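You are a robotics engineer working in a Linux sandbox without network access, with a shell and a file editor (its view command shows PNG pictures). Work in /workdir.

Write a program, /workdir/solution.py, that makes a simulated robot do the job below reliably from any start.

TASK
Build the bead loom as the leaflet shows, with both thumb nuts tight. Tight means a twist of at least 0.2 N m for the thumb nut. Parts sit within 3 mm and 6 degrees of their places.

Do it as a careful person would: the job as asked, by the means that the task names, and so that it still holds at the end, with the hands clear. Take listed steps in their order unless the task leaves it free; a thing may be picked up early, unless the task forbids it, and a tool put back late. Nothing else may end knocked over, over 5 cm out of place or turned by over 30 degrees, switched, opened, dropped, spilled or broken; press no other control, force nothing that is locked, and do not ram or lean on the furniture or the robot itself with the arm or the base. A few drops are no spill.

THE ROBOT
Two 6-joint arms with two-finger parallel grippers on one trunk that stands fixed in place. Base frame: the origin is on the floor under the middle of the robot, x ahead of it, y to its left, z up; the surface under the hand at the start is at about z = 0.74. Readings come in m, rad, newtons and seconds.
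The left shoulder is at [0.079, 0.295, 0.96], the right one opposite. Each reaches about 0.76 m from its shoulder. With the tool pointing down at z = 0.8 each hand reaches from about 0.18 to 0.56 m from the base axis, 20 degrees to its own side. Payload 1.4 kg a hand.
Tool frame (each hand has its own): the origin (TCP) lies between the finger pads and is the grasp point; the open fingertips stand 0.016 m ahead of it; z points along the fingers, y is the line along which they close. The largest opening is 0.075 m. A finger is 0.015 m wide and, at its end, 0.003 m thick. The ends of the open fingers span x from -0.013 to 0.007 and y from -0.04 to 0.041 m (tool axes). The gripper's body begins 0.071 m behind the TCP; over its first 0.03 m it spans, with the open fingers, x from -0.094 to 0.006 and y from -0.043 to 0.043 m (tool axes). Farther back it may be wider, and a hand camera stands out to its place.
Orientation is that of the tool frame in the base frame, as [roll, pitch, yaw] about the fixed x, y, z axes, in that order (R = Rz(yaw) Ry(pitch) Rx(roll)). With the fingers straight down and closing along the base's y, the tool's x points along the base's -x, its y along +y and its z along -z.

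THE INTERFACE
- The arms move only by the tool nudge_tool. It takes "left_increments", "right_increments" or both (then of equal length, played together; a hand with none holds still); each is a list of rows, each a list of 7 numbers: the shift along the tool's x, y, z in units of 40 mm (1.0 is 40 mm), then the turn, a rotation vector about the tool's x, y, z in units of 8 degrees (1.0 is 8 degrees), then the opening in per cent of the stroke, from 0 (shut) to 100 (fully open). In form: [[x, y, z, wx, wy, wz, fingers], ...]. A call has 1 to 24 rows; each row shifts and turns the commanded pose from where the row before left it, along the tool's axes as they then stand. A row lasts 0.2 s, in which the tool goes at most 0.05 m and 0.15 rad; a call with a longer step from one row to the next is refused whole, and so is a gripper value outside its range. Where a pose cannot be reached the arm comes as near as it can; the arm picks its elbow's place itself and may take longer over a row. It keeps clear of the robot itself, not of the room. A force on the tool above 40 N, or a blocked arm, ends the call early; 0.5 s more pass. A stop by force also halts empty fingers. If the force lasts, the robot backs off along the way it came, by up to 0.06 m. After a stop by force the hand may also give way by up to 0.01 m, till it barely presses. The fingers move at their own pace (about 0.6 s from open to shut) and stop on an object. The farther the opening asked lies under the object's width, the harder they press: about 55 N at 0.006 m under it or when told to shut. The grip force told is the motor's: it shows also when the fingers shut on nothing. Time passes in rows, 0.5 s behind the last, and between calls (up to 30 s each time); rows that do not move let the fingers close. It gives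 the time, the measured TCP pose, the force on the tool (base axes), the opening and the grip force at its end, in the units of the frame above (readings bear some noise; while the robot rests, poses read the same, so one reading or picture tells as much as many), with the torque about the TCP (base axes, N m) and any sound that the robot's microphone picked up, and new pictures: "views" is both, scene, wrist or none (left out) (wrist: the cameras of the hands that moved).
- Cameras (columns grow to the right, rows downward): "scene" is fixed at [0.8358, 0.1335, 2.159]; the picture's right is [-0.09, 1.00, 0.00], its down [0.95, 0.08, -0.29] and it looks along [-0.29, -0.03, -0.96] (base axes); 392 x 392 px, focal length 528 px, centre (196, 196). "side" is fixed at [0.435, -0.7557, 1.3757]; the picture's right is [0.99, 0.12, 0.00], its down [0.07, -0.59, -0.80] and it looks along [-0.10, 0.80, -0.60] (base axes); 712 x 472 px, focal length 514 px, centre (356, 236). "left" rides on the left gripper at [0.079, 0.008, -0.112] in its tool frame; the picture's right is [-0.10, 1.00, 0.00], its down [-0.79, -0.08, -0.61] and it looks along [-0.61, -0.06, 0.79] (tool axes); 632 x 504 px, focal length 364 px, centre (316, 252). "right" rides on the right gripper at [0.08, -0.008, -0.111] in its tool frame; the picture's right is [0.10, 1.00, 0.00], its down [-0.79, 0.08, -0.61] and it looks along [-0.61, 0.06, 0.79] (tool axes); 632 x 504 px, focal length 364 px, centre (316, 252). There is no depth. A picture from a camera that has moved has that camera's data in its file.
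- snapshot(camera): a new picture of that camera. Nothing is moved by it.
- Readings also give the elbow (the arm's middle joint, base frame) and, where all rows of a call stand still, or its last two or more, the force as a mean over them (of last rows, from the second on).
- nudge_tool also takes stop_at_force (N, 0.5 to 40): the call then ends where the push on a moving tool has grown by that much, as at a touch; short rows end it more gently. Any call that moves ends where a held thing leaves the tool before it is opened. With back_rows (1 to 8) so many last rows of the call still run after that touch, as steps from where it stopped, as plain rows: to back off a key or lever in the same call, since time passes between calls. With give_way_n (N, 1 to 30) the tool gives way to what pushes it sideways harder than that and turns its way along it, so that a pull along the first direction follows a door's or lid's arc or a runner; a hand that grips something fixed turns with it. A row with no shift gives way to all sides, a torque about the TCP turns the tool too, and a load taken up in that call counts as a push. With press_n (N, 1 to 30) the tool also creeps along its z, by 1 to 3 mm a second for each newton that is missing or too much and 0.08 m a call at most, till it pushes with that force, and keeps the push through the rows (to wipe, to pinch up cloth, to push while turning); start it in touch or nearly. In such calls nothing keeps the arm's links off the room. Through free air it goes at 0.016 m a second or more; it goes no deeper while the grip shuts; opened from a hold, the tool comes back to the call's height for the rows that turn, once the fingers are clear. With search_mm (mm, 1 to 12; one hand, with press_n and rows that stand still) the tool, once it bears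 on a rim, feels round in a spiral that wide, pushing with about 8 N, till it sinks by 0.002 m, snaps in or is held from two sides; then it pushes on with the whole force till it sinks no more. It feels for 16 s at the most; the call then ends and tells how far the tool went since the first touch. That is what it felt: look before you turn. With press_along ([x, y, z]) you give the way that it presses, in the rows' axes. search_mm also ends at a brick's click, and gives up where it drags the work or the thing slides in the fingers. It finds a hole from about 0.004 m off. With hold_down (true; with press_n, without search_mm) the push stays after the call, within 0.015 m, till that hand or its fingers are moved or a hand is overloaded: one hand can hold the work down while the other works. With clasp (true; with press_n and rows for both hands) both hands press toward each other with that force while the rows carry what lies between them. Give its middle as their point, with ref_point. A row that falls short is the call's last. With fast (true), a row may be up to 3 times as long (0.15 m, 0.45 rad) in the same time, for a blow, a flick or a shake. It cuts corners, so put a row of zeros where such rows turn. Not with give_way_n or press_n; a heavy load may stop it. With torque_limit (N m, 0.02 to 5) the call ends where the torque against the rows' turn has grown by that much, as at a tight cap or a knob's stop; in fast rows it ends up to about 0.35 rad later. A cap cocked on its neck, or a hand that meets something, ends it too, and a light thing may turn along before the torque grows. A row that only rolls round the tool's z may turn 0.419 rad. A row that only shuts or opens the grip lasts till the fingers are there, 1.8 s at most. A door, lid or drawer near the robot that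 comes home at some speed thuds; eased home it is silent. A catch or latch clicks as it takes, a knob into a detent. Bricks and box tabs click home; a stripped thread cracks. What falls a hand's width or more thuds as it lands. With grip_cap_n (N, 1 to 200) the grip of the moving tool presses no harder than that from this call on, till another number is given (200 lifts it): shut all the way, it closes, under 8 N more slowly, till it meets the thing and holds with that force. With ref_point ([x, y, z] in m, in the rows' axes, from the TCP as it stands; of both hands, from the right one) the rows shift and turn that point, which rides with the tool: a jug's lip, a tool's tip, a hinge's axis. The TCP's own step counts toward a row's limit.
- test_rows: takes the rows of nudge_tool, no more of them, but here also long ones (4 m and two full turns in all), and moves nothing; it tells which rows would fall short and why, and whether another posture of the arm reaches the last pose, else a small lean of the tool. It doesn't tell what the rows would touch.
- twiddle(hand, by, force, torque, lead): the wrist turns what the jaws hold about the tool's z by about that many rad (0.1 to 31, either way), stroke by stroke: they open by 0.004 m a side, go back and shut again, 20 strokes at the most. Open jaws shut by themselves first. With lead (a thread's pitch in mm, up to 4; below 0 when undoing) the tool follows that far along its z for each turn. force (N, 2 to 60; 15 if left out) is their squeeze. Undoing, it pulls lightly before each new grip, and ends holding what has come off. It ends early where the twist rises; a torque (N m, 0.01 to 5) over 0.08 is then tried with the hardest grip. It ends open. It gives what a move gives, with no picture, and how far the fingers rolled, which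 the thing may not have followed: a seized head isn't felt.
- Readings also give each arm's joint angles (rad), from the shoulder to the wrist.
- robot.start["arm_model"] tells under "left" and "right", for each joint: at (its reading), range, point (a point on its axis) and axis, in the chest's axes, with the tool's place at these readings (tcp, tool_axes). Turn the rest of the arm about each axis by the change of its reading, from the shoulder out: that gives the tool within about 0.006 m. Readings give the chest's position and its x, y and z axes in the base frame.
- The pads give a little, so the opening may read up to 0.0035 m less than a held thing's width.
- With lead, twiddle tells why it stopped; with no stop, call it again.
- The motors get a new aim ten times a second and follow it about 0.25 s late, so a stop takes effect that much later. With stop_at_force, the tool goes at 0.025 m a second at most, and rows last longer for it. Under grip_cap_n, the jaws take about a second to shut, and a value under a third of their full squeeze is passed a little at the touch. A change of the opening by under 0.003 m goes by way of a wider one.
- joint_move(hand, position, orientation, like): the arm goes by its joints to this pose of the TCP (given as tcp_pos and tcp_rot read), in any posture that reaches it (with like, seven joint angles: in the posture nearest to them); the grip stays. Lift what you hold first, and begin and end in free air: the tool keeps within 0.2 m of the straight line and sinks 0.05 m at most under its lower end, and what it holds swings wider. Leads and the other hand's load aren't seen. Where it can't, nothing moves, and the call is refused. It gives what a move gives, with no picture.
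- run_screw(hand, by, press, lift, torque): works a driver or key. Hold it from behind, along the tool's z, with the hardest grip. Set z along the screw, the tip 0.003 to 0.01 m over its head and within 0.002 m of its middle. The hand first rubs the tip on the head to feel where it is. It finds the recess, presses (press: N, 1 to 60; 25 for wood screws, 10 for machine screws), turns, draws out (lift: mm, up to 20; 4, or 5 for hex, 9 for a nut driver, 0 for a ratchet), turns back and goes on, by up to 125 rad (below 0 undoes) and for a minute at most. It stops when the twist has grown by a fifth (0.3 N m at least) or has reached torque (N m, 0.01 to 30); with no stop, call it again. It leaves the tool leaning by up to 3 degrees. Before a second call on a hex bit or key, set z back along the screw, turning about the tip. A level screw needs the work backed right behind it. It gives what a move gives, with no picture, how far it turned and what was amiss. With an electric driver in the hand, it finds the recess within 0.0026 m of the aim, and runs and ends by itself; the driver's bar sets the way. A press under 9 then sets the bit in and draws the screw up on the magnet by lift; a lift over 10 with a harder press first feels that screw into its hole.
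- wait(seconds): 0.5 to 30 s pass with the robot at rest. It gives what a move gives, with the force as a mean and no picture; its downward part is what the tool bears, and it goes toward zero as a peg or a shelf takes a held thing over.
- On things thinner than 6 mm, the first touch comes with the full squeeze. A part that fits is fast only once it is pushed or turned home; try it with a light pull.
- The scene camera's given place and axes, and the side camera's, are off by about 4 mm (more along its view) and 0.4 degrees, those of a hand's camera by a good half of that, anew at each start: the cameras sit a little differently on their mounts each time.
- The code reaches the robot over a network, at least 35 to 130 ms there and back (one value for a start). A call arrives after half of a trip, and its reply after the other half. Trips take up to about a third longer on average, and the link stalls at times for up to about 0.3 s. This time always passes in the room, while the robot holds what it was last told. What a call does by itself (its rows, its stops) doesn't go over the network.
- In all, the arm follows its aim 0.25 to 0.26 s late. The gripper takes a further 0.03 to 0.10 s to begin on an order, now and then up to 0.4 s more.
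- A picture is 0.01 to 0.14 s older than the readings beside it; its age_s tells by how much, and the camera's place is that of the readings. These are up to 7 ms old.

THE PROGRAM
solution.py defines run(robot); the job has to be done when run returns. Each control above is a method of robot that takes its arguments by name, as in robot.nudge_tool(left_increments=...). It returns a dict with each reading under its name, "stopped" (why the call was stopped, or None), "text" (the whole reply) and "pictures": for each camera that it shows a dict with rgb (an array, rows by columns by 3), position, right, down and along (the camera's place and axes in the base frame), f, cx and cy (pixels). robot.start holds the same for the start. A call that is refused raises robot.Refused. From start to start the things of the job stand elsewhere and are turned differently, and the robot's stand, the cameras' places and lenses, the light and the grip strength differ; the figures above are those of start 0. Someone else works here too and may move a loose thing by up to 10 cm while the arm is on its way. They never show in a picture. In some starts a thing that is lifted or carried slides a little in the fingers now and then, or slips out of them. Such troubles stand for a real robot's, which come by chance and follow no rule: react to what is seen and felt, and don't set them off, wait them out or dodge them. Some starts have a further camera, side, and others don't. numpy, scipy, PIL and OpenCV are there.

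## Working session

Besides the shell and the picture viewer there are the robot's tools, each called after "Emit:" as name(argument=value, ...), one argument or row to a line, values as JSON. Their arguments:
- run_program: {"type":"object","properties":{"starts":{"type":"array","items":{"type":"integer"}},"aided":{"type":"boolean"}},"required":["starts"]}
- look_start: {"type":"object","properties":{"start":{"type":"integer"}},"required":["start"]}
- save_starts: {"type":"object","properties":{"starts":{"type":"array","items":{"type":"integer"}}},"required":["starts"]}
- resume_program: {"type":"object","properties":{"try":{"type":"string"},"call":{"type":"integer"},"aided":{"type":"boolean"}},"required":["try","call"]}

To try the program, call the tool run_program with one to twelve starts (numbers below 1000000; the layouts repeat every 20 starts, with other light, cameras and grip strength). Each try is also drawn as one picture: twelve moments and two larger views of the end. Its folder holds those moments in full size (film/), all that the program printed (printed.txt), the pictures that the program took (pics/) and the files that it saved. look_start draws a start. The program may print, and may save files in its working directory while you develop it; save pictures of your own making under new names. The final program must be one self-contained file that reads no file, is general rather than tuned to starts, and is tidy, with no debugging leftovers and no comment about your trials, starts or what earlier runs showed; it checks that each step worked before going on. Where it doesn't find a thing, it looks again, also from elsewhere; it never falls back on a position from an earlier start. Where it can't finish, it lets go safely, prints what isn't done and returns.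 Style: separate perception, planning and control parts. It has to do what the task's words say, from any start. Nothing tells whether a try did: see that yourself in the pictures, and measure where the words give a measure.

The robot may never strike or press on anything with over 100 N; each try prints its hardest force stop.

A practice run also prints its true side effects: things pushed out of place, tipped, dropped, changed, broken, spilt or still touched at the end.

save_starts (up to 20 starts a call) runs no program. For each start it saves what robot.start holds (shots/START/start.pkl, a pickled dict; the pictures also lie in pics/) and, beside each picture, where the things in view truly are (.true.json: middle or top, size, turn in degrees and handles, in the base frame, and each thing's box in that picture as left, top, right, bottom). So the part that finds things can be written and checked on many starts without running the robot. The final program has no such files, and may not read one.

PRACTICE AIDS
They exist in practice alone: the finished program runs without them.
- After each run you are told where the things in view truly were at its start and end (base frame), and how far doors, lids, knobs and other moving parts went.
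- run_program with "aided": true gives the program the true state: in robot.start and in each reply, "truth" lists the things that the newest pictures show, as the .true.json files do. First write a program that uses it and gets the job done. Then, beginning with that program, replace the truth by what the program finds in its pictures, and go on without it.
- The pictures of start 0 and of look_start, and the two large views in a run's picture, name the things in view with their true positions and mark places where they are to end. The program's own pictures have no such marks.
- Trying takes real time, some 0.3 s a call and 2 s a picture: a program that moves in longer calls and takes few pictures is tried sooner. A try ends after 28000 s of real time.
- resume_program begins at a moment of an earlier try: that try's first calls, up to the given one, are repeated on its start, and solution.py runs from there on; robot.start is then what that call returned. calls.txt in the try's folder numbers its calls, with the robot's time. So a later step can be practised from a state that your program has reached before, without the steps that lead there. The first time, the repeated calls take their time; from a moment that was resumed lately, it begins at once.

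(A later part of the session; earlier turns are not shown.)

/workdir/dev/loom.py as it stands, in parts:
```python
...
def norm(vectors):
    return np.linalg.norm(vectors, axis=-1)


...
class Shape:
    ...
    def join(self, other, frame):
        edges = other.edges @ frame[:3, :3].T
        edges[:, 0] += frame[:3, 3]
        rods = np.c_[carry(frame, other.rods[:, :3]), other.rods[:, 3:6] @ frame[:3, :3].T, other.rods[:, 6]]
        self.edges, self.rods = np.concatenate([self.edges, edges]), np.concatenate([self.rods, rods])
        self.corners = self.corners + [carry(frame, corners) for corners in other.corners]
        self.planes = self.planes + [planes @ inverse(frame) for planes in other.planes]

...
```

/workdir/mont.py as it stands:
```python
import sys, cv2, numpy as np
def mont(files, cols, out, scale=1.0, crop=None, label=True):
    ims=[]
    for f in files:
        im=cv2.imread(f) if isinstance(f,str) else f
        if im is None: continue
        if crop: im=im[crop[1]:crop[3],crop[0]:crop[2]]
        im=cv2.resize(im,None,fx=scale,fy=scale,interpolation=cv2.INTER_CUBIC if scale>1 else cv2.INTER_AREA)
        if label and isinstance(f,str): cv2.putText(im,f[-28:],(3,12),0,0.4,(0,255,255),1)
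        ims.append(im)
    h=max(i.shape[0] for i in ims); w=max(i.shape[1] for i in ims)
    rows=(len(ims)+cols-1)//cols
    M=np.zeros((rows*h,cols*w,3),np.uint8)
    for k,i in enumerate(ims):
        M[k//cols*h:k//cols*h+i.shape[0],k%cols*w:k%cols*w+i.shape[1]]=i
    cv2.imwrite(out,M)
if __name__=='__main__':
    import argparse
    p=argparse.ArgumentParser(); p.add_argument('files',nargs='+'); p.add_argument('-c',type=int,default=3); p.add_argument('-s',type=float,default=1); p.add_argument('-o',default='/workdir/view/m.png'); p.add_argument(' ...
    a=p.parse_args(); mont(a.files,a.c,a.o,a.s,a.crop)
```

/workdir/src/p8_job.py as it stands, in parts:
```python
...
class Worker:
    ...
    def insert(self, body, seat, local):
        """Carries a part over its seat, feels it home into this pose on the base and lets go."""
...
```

View /workdir/runs/046_start2015/film.png

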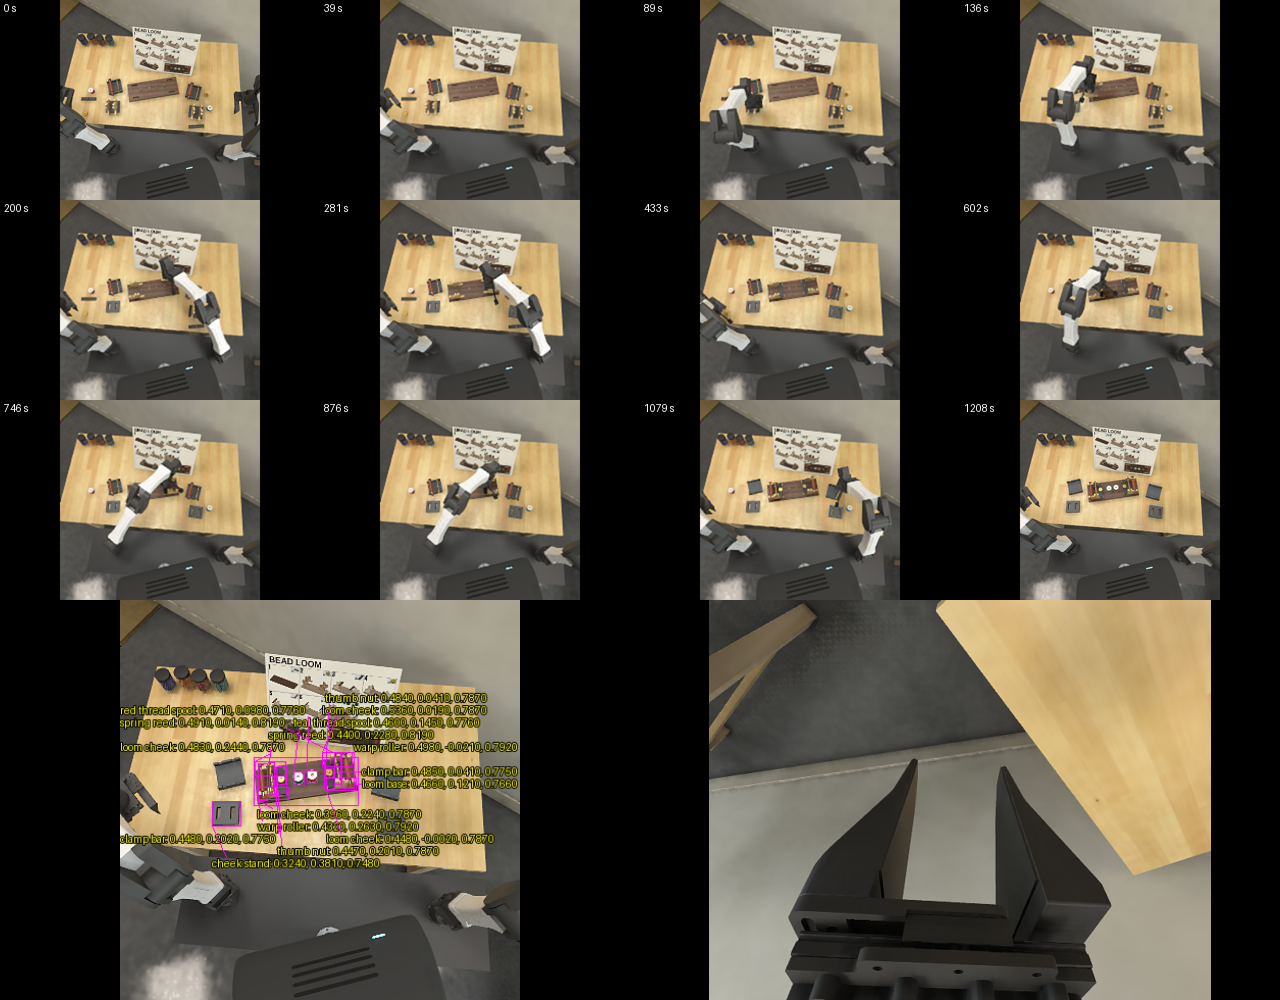

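```bash
cd /workdir; cat > dev/chk46.py <<'E'
import numpy as np
D={
2014:dict(b=(.509,-.032,-92),cheek=[(.558,.082,.787,88),(.468,.085,.787,88),(.55,-.15,.787,-92),(.46,-.147,.787,-92)],roller=[(.513,.114,.792,-92),(.503,-.178,.792,-92)],reed=[(.512,.077,.819,-92),(.506,-.142,.819,-92)],bar=[(.513,.049,.775,86),(.506,-.115,.775,88)],teal=[(.51,-.008,.776,0)],red=[(.508,-.057,.776,0)],nut=[(.506,-.114,.787,0),(.512,.05,.787,0)]),
2015:dict(b=(.466,.121,-77),cheek=[(.396,.224,.787,103),(.483,.244,.787,103),(.448,-.002,.787,-77),(.536,.019,.787,-77)],roller=[(.432,.263,.792,-77),(.498,-.021,.792,-77)],reed=[(.44,.228,.819,-77),(.491,.014,.819,-77)],bar=[(.485,.041,.775,-77),(.448,.202,.775,103)],teal=[(.46,.145,.776,0)],red=[(.471,.098,.776,0)],nut=[(.447,.201,.787,0),(.484,.041,.787,0)]),
2016:dict(b=(.509,.065,-85),cheek=[(.474,-.054,.787,-85),(.454,.177,.787,95),(.544,.185,.787,95),(.563,-.047,.787,-85)],roller=[(.496,.21,.792,-85),(.52,-.081,.792,-85)],reed=[(.5,.175,.819,-85),(.517,-.045,.819,-85)],bar=[(.502,.147,.775,95),(.516,-.017,.775,95)],teal=[(.506,.089,.776,0)],red=[(.51,.041,.776,0)],nut=[(.502,.147,.787,0),(.516,-.017,.787,0)]),
2017:dict(b=(.471,.047,-86),cheek=[(.418,.16,.787,94),(.508,.166,.787,94),(.523,-.066,.787,-86),(.433,-.072,.787,-86)],roller=[(.46,.193,.792,-87),(.479,-.099,.792,-86)],reed=[(.462,.157,.819,-87),(.477,-.063,.819,-86)],bar=[(.466,.13,.775,-87),(.477,-.035,.775,-86)],teal=[(.47,.071,.776,0)],red=[(.473,.023,.776,0)],nut=[(.466,.129,.787,0),(.476,-.035,.787,0)]),
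2018:dict(b=(.471,-.011,-82),cheek=[(.411,.098,.787,98),(.5,.111,.787,98),(.532,-.119,.787,-82),(.443,-.132,.787,-82)],roller=[(.45,.134,.792,-82),(.491,-.155,.792,-82)],reed=[(.457,.098,.819,-82),(.485,-.12,.819,-82)],bar=[(.461,.071,.775,-82),(.483,-.092,.775,-82)],teal=[(.468,.013,.776,0)],red=[(.474,-.035,.776,0)],nut=[(.46,.071,.787,0),(.483,-.092,.787,0)]),
2019:dict(b=(.544,-.034,115),cheek=[(.536,.09,.787,115),(.633,-.12,.787,-65),(.552,-.158,.787,-65),(.454,.052,.787,115)],roller=[(.482,.098,.792,-65),(.605,-.167,.792,-65)],reed=[(.497,.065,.819,-65),(.589,-.135,.819,-65)],bar=[(.509,.04,.775,115),(.578,-.109,.775,116)],teal=[(.534,-.012,.776,0)],red=[(.554,-.056,.776,0)],nut=[(.509,.041,.787,0),(.578,-.108,.787,0)]),
}
N=dict(cheek=(116,45,787),roller=(146,0,792),reed=(110,0,819),bar=(82,0,775),nut=(82,0,787),teal=(24,0,776),red=(24,0,776))
for s,d in D.items():
    x,y,a=d['b']; u=np.array([np.cos(np.radians(a)),np.sin(np.radians(a))]); u*=np.sign(u[1]); v=np.array([-u[1],u[0]])
    out=[]
    for k,(U,V,Z) in N.items():
        w=0;wa=0
        for p in d[k]:
            q=(np.array(p[:2])-(x,y))*1000
            e=np.linalg.norm([abs(q@u)-U,abs(q@v)-V,p[2]*1000-Z]); w=max(w,e)
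            if k in('cheek','roller','reed','bar'): wa=max(wa,abs((p[3]-a+90)%180-90))
            if k=='teal': assert q@u>0
            if k=='red': assert q@u<0
        out.append(f'{k} {w:.1f}mm/{wa:.0f}')
    print(s,'; '.join(out))
E
python dev/chk46.py; grep -n -i -B6 -A12 "left the tool" runs/046_start2015/calls.txt | cut -c1-220 | head -60; head -5 runs/046_start2015/calls.txt | cut -c1-250; cat dev/w.py
```

```text
2014 cheek 0.6mm/0; roller 1.1mm/0; reed 1.3mm/0; bar 1.5mm/2; nut 0.1mm/0; teal 0.2mm/0; red 1.0mm/0
2015 cheek 0.9mm/0; roller 1.2mm/0; reed 1.3mm/0; bar 1.2mm/0; nut 0.6mm/0; teal 0.9mm/0; red 0.6mm/0
2016 cheek 1.0mm/0; roller 1.8mm/0; reed 1.6mm/0; bar 0.3mm/0; nut 0.3mm/0; teal 0.9mm/0; red 1.1mm/0
2017 cheek 1.2mm/0; roller 2.2mm/1; reed 1.7mm/1; bar 1.4mm/1; nut 0.7mm/0; teal 0.7mm/0; red 0.3mm/0
2018 cheek 1.0mm/0; roller 0.8mm/0; reed 1.3mm/0; bar 1.6mm/0; nut 0.9mm/0; teal 0.4mm/0; red 0.4mm/0
2019 cheek 0.8mm/0; roller 1.0mm/0; reed 2.0mm/0; bar 0.9mm/1; nut 0.8mm/0; teal 0.3mm/0; red 0.3mm/0
1 1.1 s joint_move
2 2.3 s joint_move
3 2.4 s snapshot
4 7.7 s nudge_tool
5 11.9 s nudge_tool
import cv2,glob,sys,re
sys.path.insert(0,'/workdir')
from mont import mont
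# usage: w.py run t0 t1 [cols] [scale] [every]
run,t0,t1=sys.argv[1],float(sys.argv[2]),float(sys.argv[3]); cols=int(sys.argv[4]); s=float(sys.argv[5]); ev=int(sys.argv[6]) if len(sys.argv)>6 else 1
T={int(l.split()[0]):float(l.split()[1]) for l in open(f'/workdir/runs/{run}/calls.txt') if l[0].isdigit()}
ims=[]
for f in sorted(glob.glob(f'/workdir/runs/{run}/pics/*.png')):
    n=int(f.split('/')[-1].split('_')[0]); t=T.get(n-1,0)
    if t0<=t<=t1:
        im=cv2.resize(cv2.imread(f),(int(632*s),int(504*s)),interpolation=cv2.INTER_AREA); cv2.putText(im,'%s %.0f'%(f.split('/')[-1][:5],t),(4,14),0,0.5,(255,0,255),1); ims.append(im)
print(len(ims)); mont(ims[::ev],cols,'/workdir/view/m.png')
```

```bash
cd /workdir; for r in 045_start2012 045_start2013 046_start2015 046_start2016; do echo $r; ls runs/$r/film | tr '\n' ' '; ls runs/$r/pics | wc -l;  ls runs/$r/pics | head -4 | tr '\n' ' '; echo; done; grep -v -E "(nudge_tool|snapshot|joint_move|test_rows)$" runs/046_start2015/calls.txt | head; cat dev/m.py; cat runs/046_start2015/pics/$(ls runs/046_start2015/pics | grep json | sed -n 20p)
```

```text
045_start2012
00_0s.png 01_39s.png 02_90s.png 03_135s.png 04_223s.png 05_305s.png 06_483s.png 07_664s.png 08_821s.png 09_967s.png 10_1193s.png 11_1346s.png 544
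000_left.json 000_left.png 000_right.json 000_right.png 
045_start2013
00_0s.png 01_38s.png 02_86s.png 03_129s.png 04_188s.png 05_267s.png 06_414s.png 07_578s.png 08_718s.png 09_848s.png 10_1048s.png 11_1174s.png 496
000_left.json 000_left.png 000_right.json 000_right.png 
046_start2015
00_0s.png 01_39s.png 02_89s.png 03_136s.png 04_200s.png 05_281s.png 06_433s.png 07_602s.png 08_746s.png 09_876s.png 10_1079s.png 11_1208s.png 506
000_left.json 000_left.png 000_right.json 000_right.png 
046_start2016
00_0s.png 01_39s.png 02_78s.png 03_134s.png 04_190s.png 05_276s.png 06_384s.png 07_537s.png 08_698s.png 09_864s.png 10_1012s.png 11_1162s.png 450
000_left.json 000_left.png 000_right.json 000_right.png 
import sys,cv2,glob; sys.path.insert(0,'/workdir')
from mont import mont
# usage: m.py cols scale x0,y0,x1,y1 run:call ...
cols=int(sys.argv[1]); s=float(sys.argv[2]); box=[int(v) for v in sys.argv[3].split(',')] if ',' in sys.argv[3] else None
ims=[]
for a in sys.argv[4:]:
    run,calls=a.split(':')
    for c in calls.split(','):
        f=glob.glob(f'/workdir/runs/{run}/ov/{int(c):03d}.jpg') if c.isdigit() else sorted(glob.glob(f'/workdir/runs/{run}/{c}*'))[-1:]
        im=cv2.imread(f[0])
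        if box: im=im[box[1]:box[3],box[0]:box[2]]
        im=cv2.resize(im,None,fx=s,fy=s,interpolation=cv2.INTER_AREA if s<1 else cv2.INTER_CUBIC); cv2.putText(im,run+':'+c,(4,14),0,0.5,(255,0,255),1); ims.append(im)
mont(ims,cols,'/workdir/view/m.png')
{"position": [0.2977, 0.4587, 0.9734], "right": [0.9946, 0.1032, -0.0067], "down": [0.0726, -0.6514, 0.7552], "along": [0.0735, -0.7517, -0.6555], "f": 364.0, "cx": 316.0, "cy": 252.0, "age_s": 0.103}
```

```bash
cd /workdir; python - <<'E'
import cv2,glob,numpy as np
rows=[]
for r in ['045_start2012','045_start2013','046_start2016']:
    fs=sorted(glob.glob(f'runs/{r}/film/*.png'))[:12]
    ims=[]
    for f in fs[:10]:
        im=cv2.imread(f); h,w=im.shape[:2]
        im=im[int(h*.18):int(h*.75)]
        im=cv2.resize(im,(380,int(380*im.shape[0]/im.shape[1])))
        cv2.putText(im,r[-4:]+' '+f.split('/')[-1][:-4],(4,14),0,.5,(255,0,255),1); ims.append(im)
    rows.append(np.hstack(ims[:5])); rows.append(np.hstack(ims[5:10]))
cv2.imwrite('view/m.png',np.vstack(rows))
E
```

```text
(no output)
```

View /workdir/view/m.png

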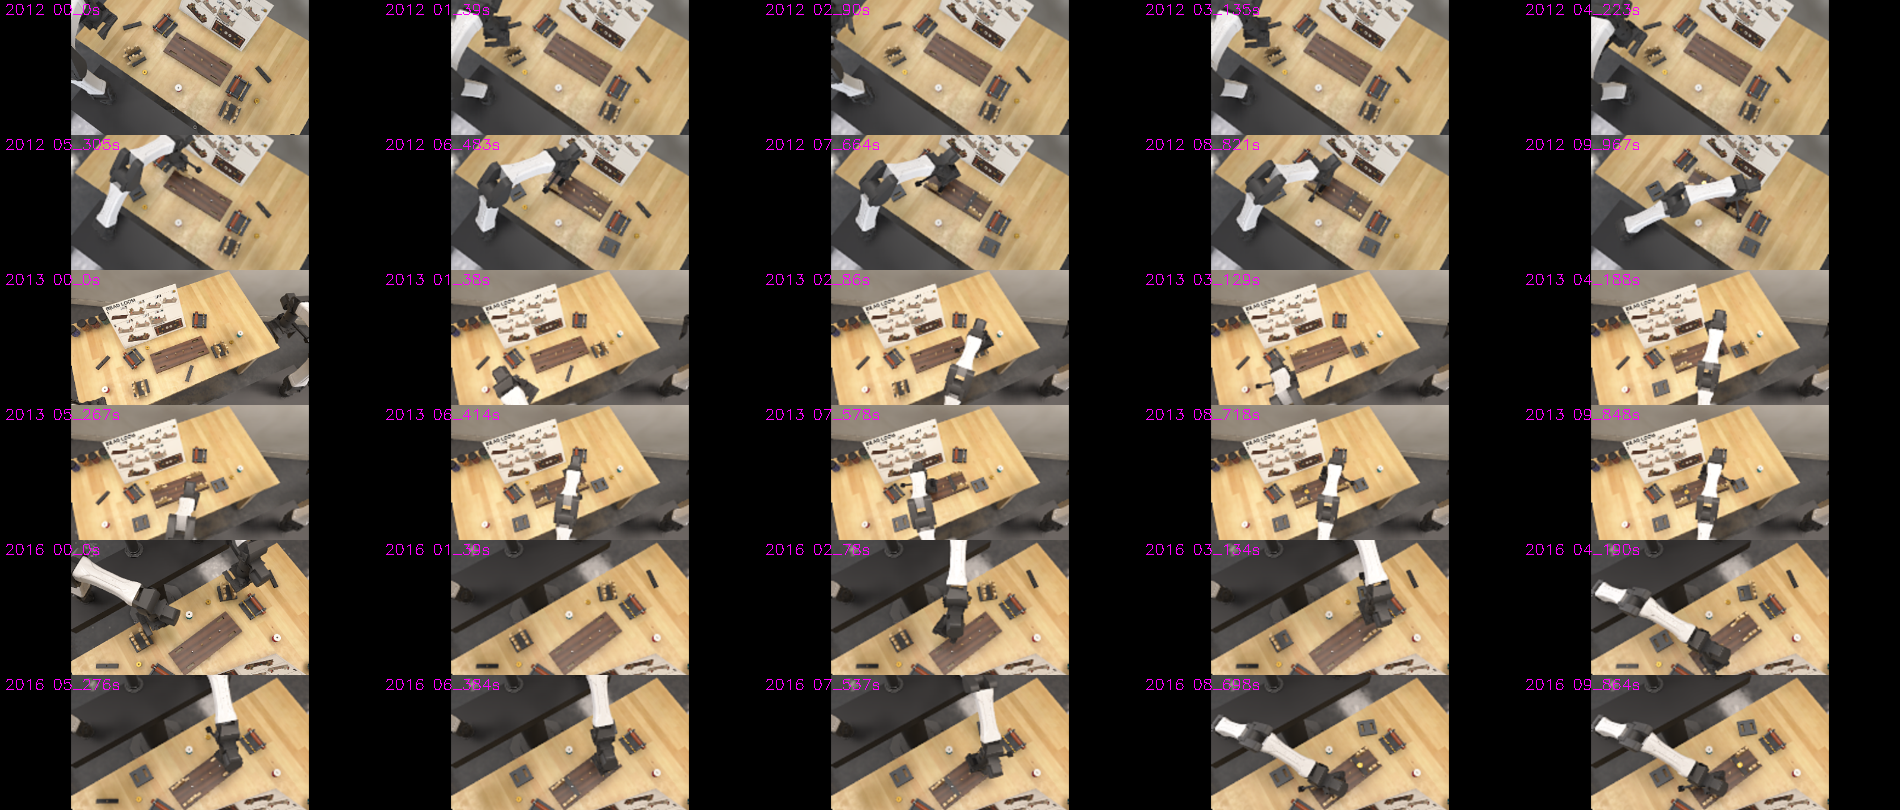

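```bash
cd /workdir; python dev/w.py 046_start2016 195 345 9 0.33; cp view/m.png view/m1.png; python dev/w.py 045_start2013 225 375 9 0.33; cp view/m.png view/m2.png
```

```text
27
26
```

View /workdir/view/m1.png

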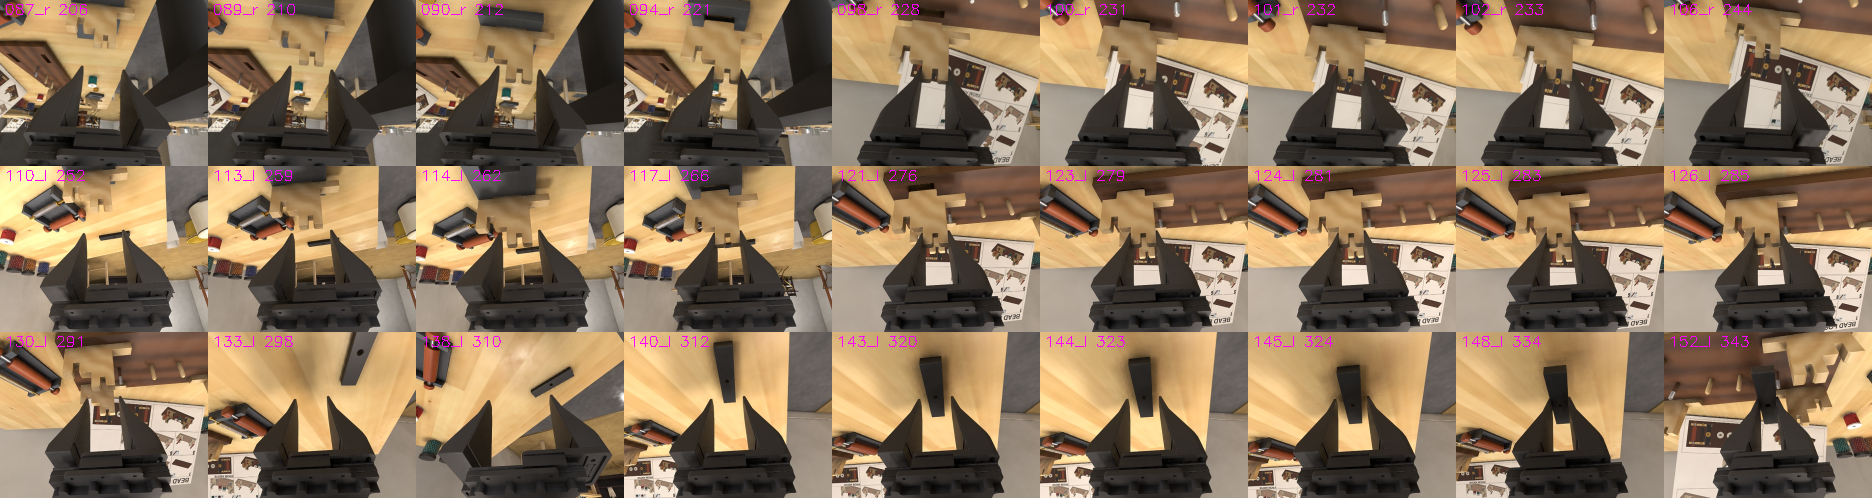

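View /workdir/view/m2.png

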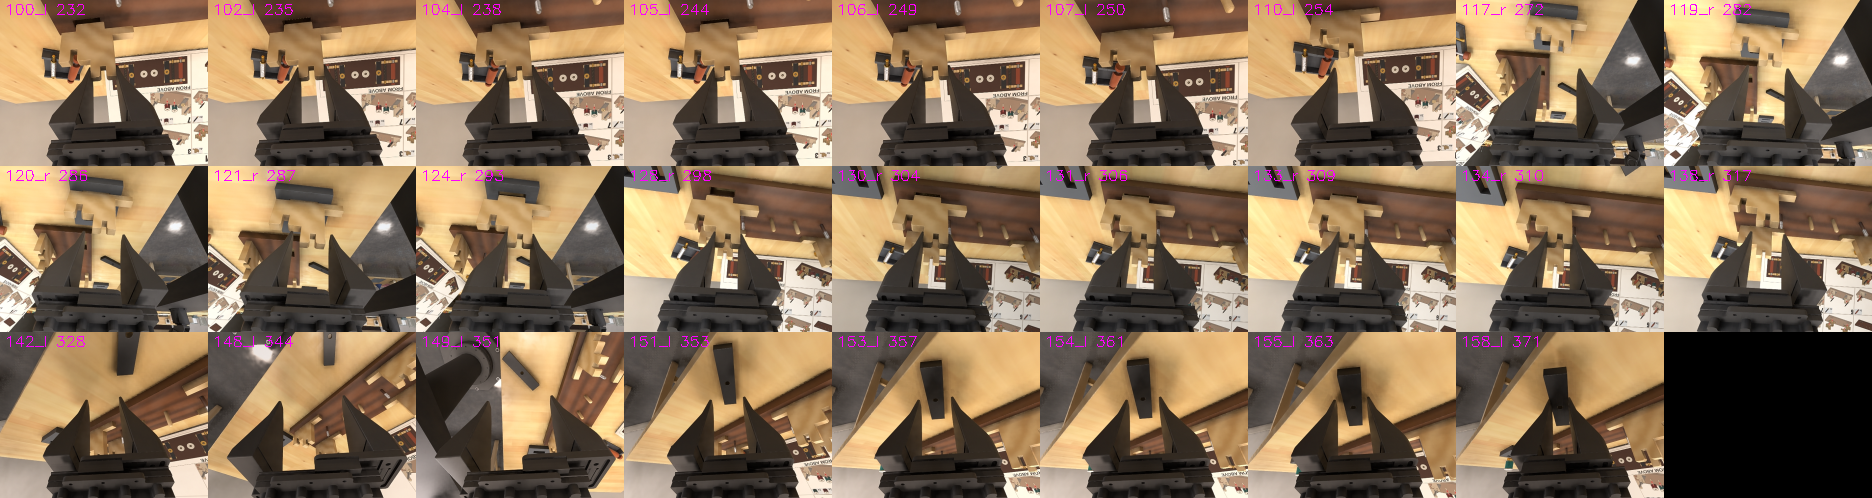

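```bash
cd /workdir; python dev/w.py 046_start2015 0 620 14 0.21; cp view/m.png view/m1.png; python dev/w.py 046_start2015 620 1300 14 0.21; cp view/m.png view/m2.png
```

```text
148
105
```

View /workdir/view/m1.png

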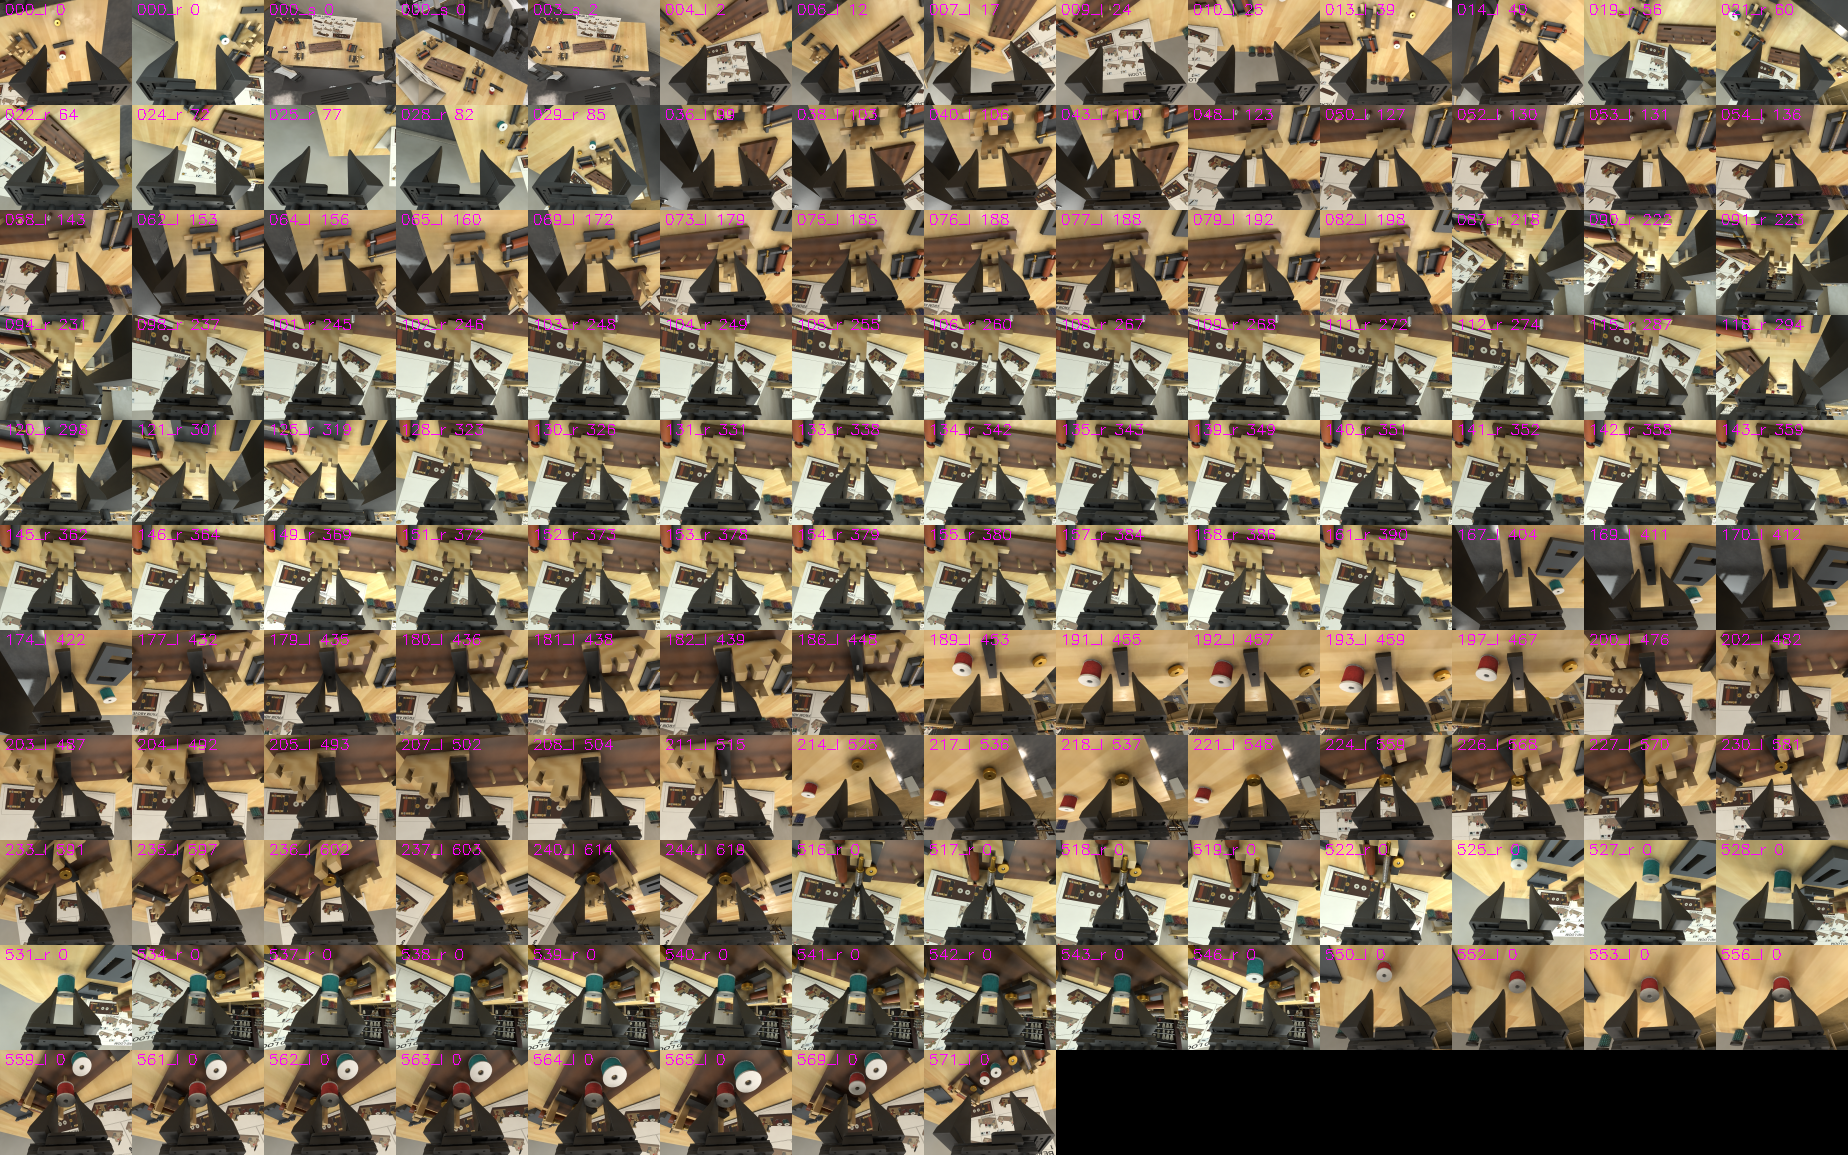

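View /workdir/view/m2.png

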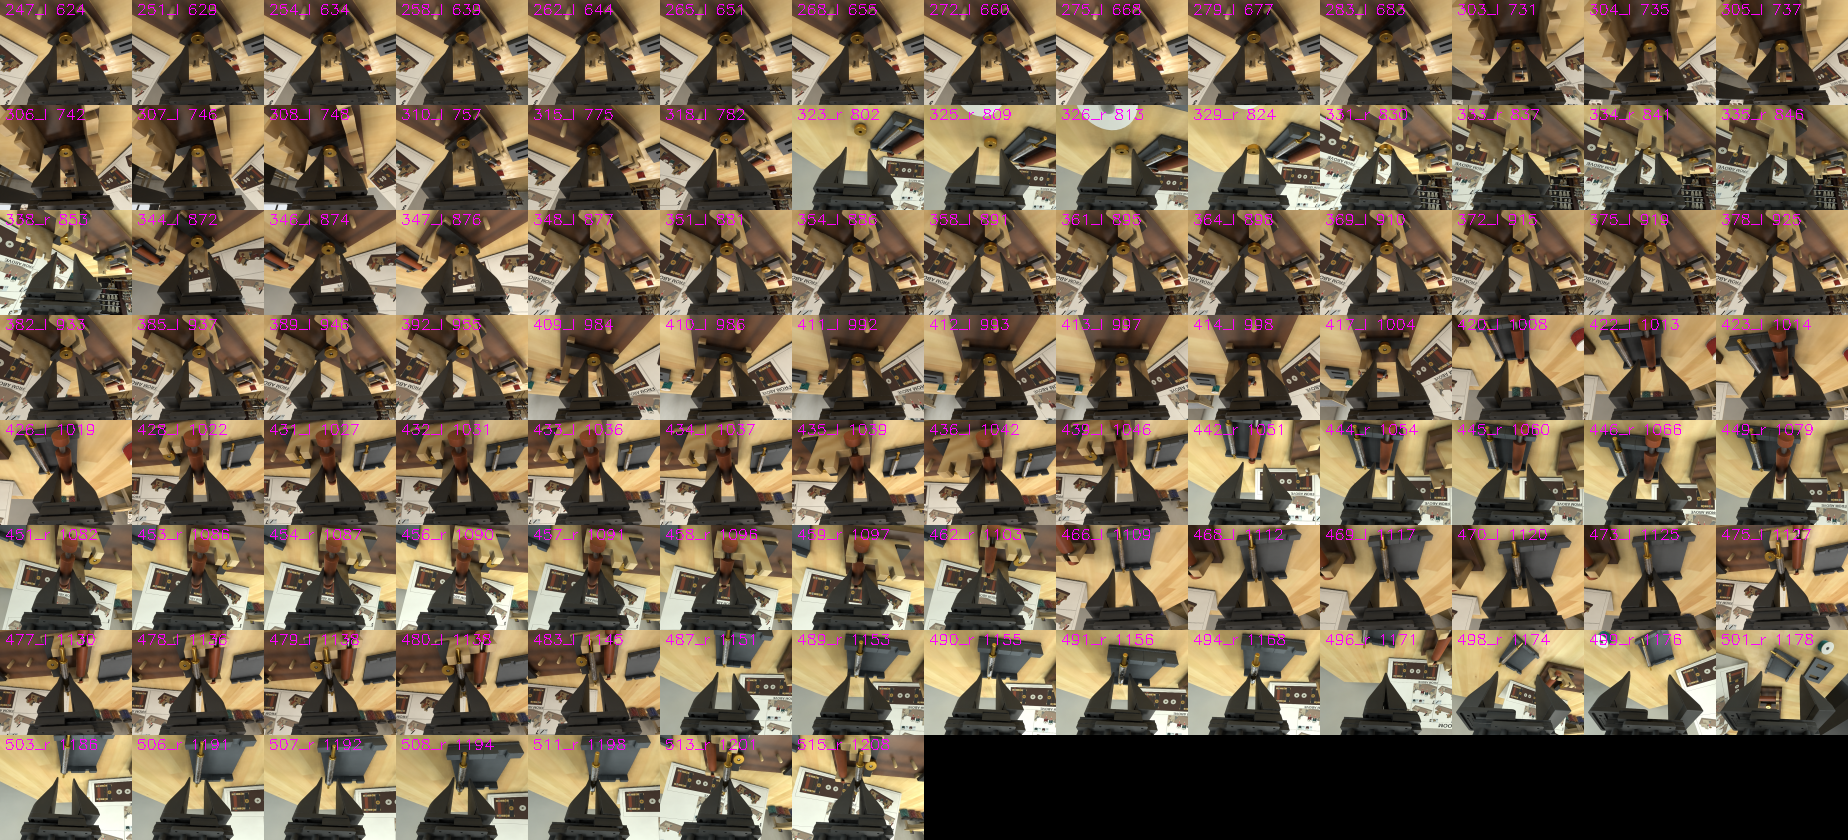

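```bash
cd /workdir; python - <<'E'
import cv2,glob,sys
sys.path.insert(0,'/workdir')
from mont import mont
ims=[]
for n in (491,494,496,498,501,503,511,522):
    f=glob.glob(f'runs/046_start2015/pics/{n}_*.png')[0]
    im=cv2.resize(cv2.imread(f),None,fx=.6,fy=.6,interpolation=cv2.INTER_AREA); cv2.putText(im,str(n),(4,14),0,.5,(255,0,255),1); ims.append(im)
mont(ims,4,'view/m.png')
E
```

```text
(no output)
```

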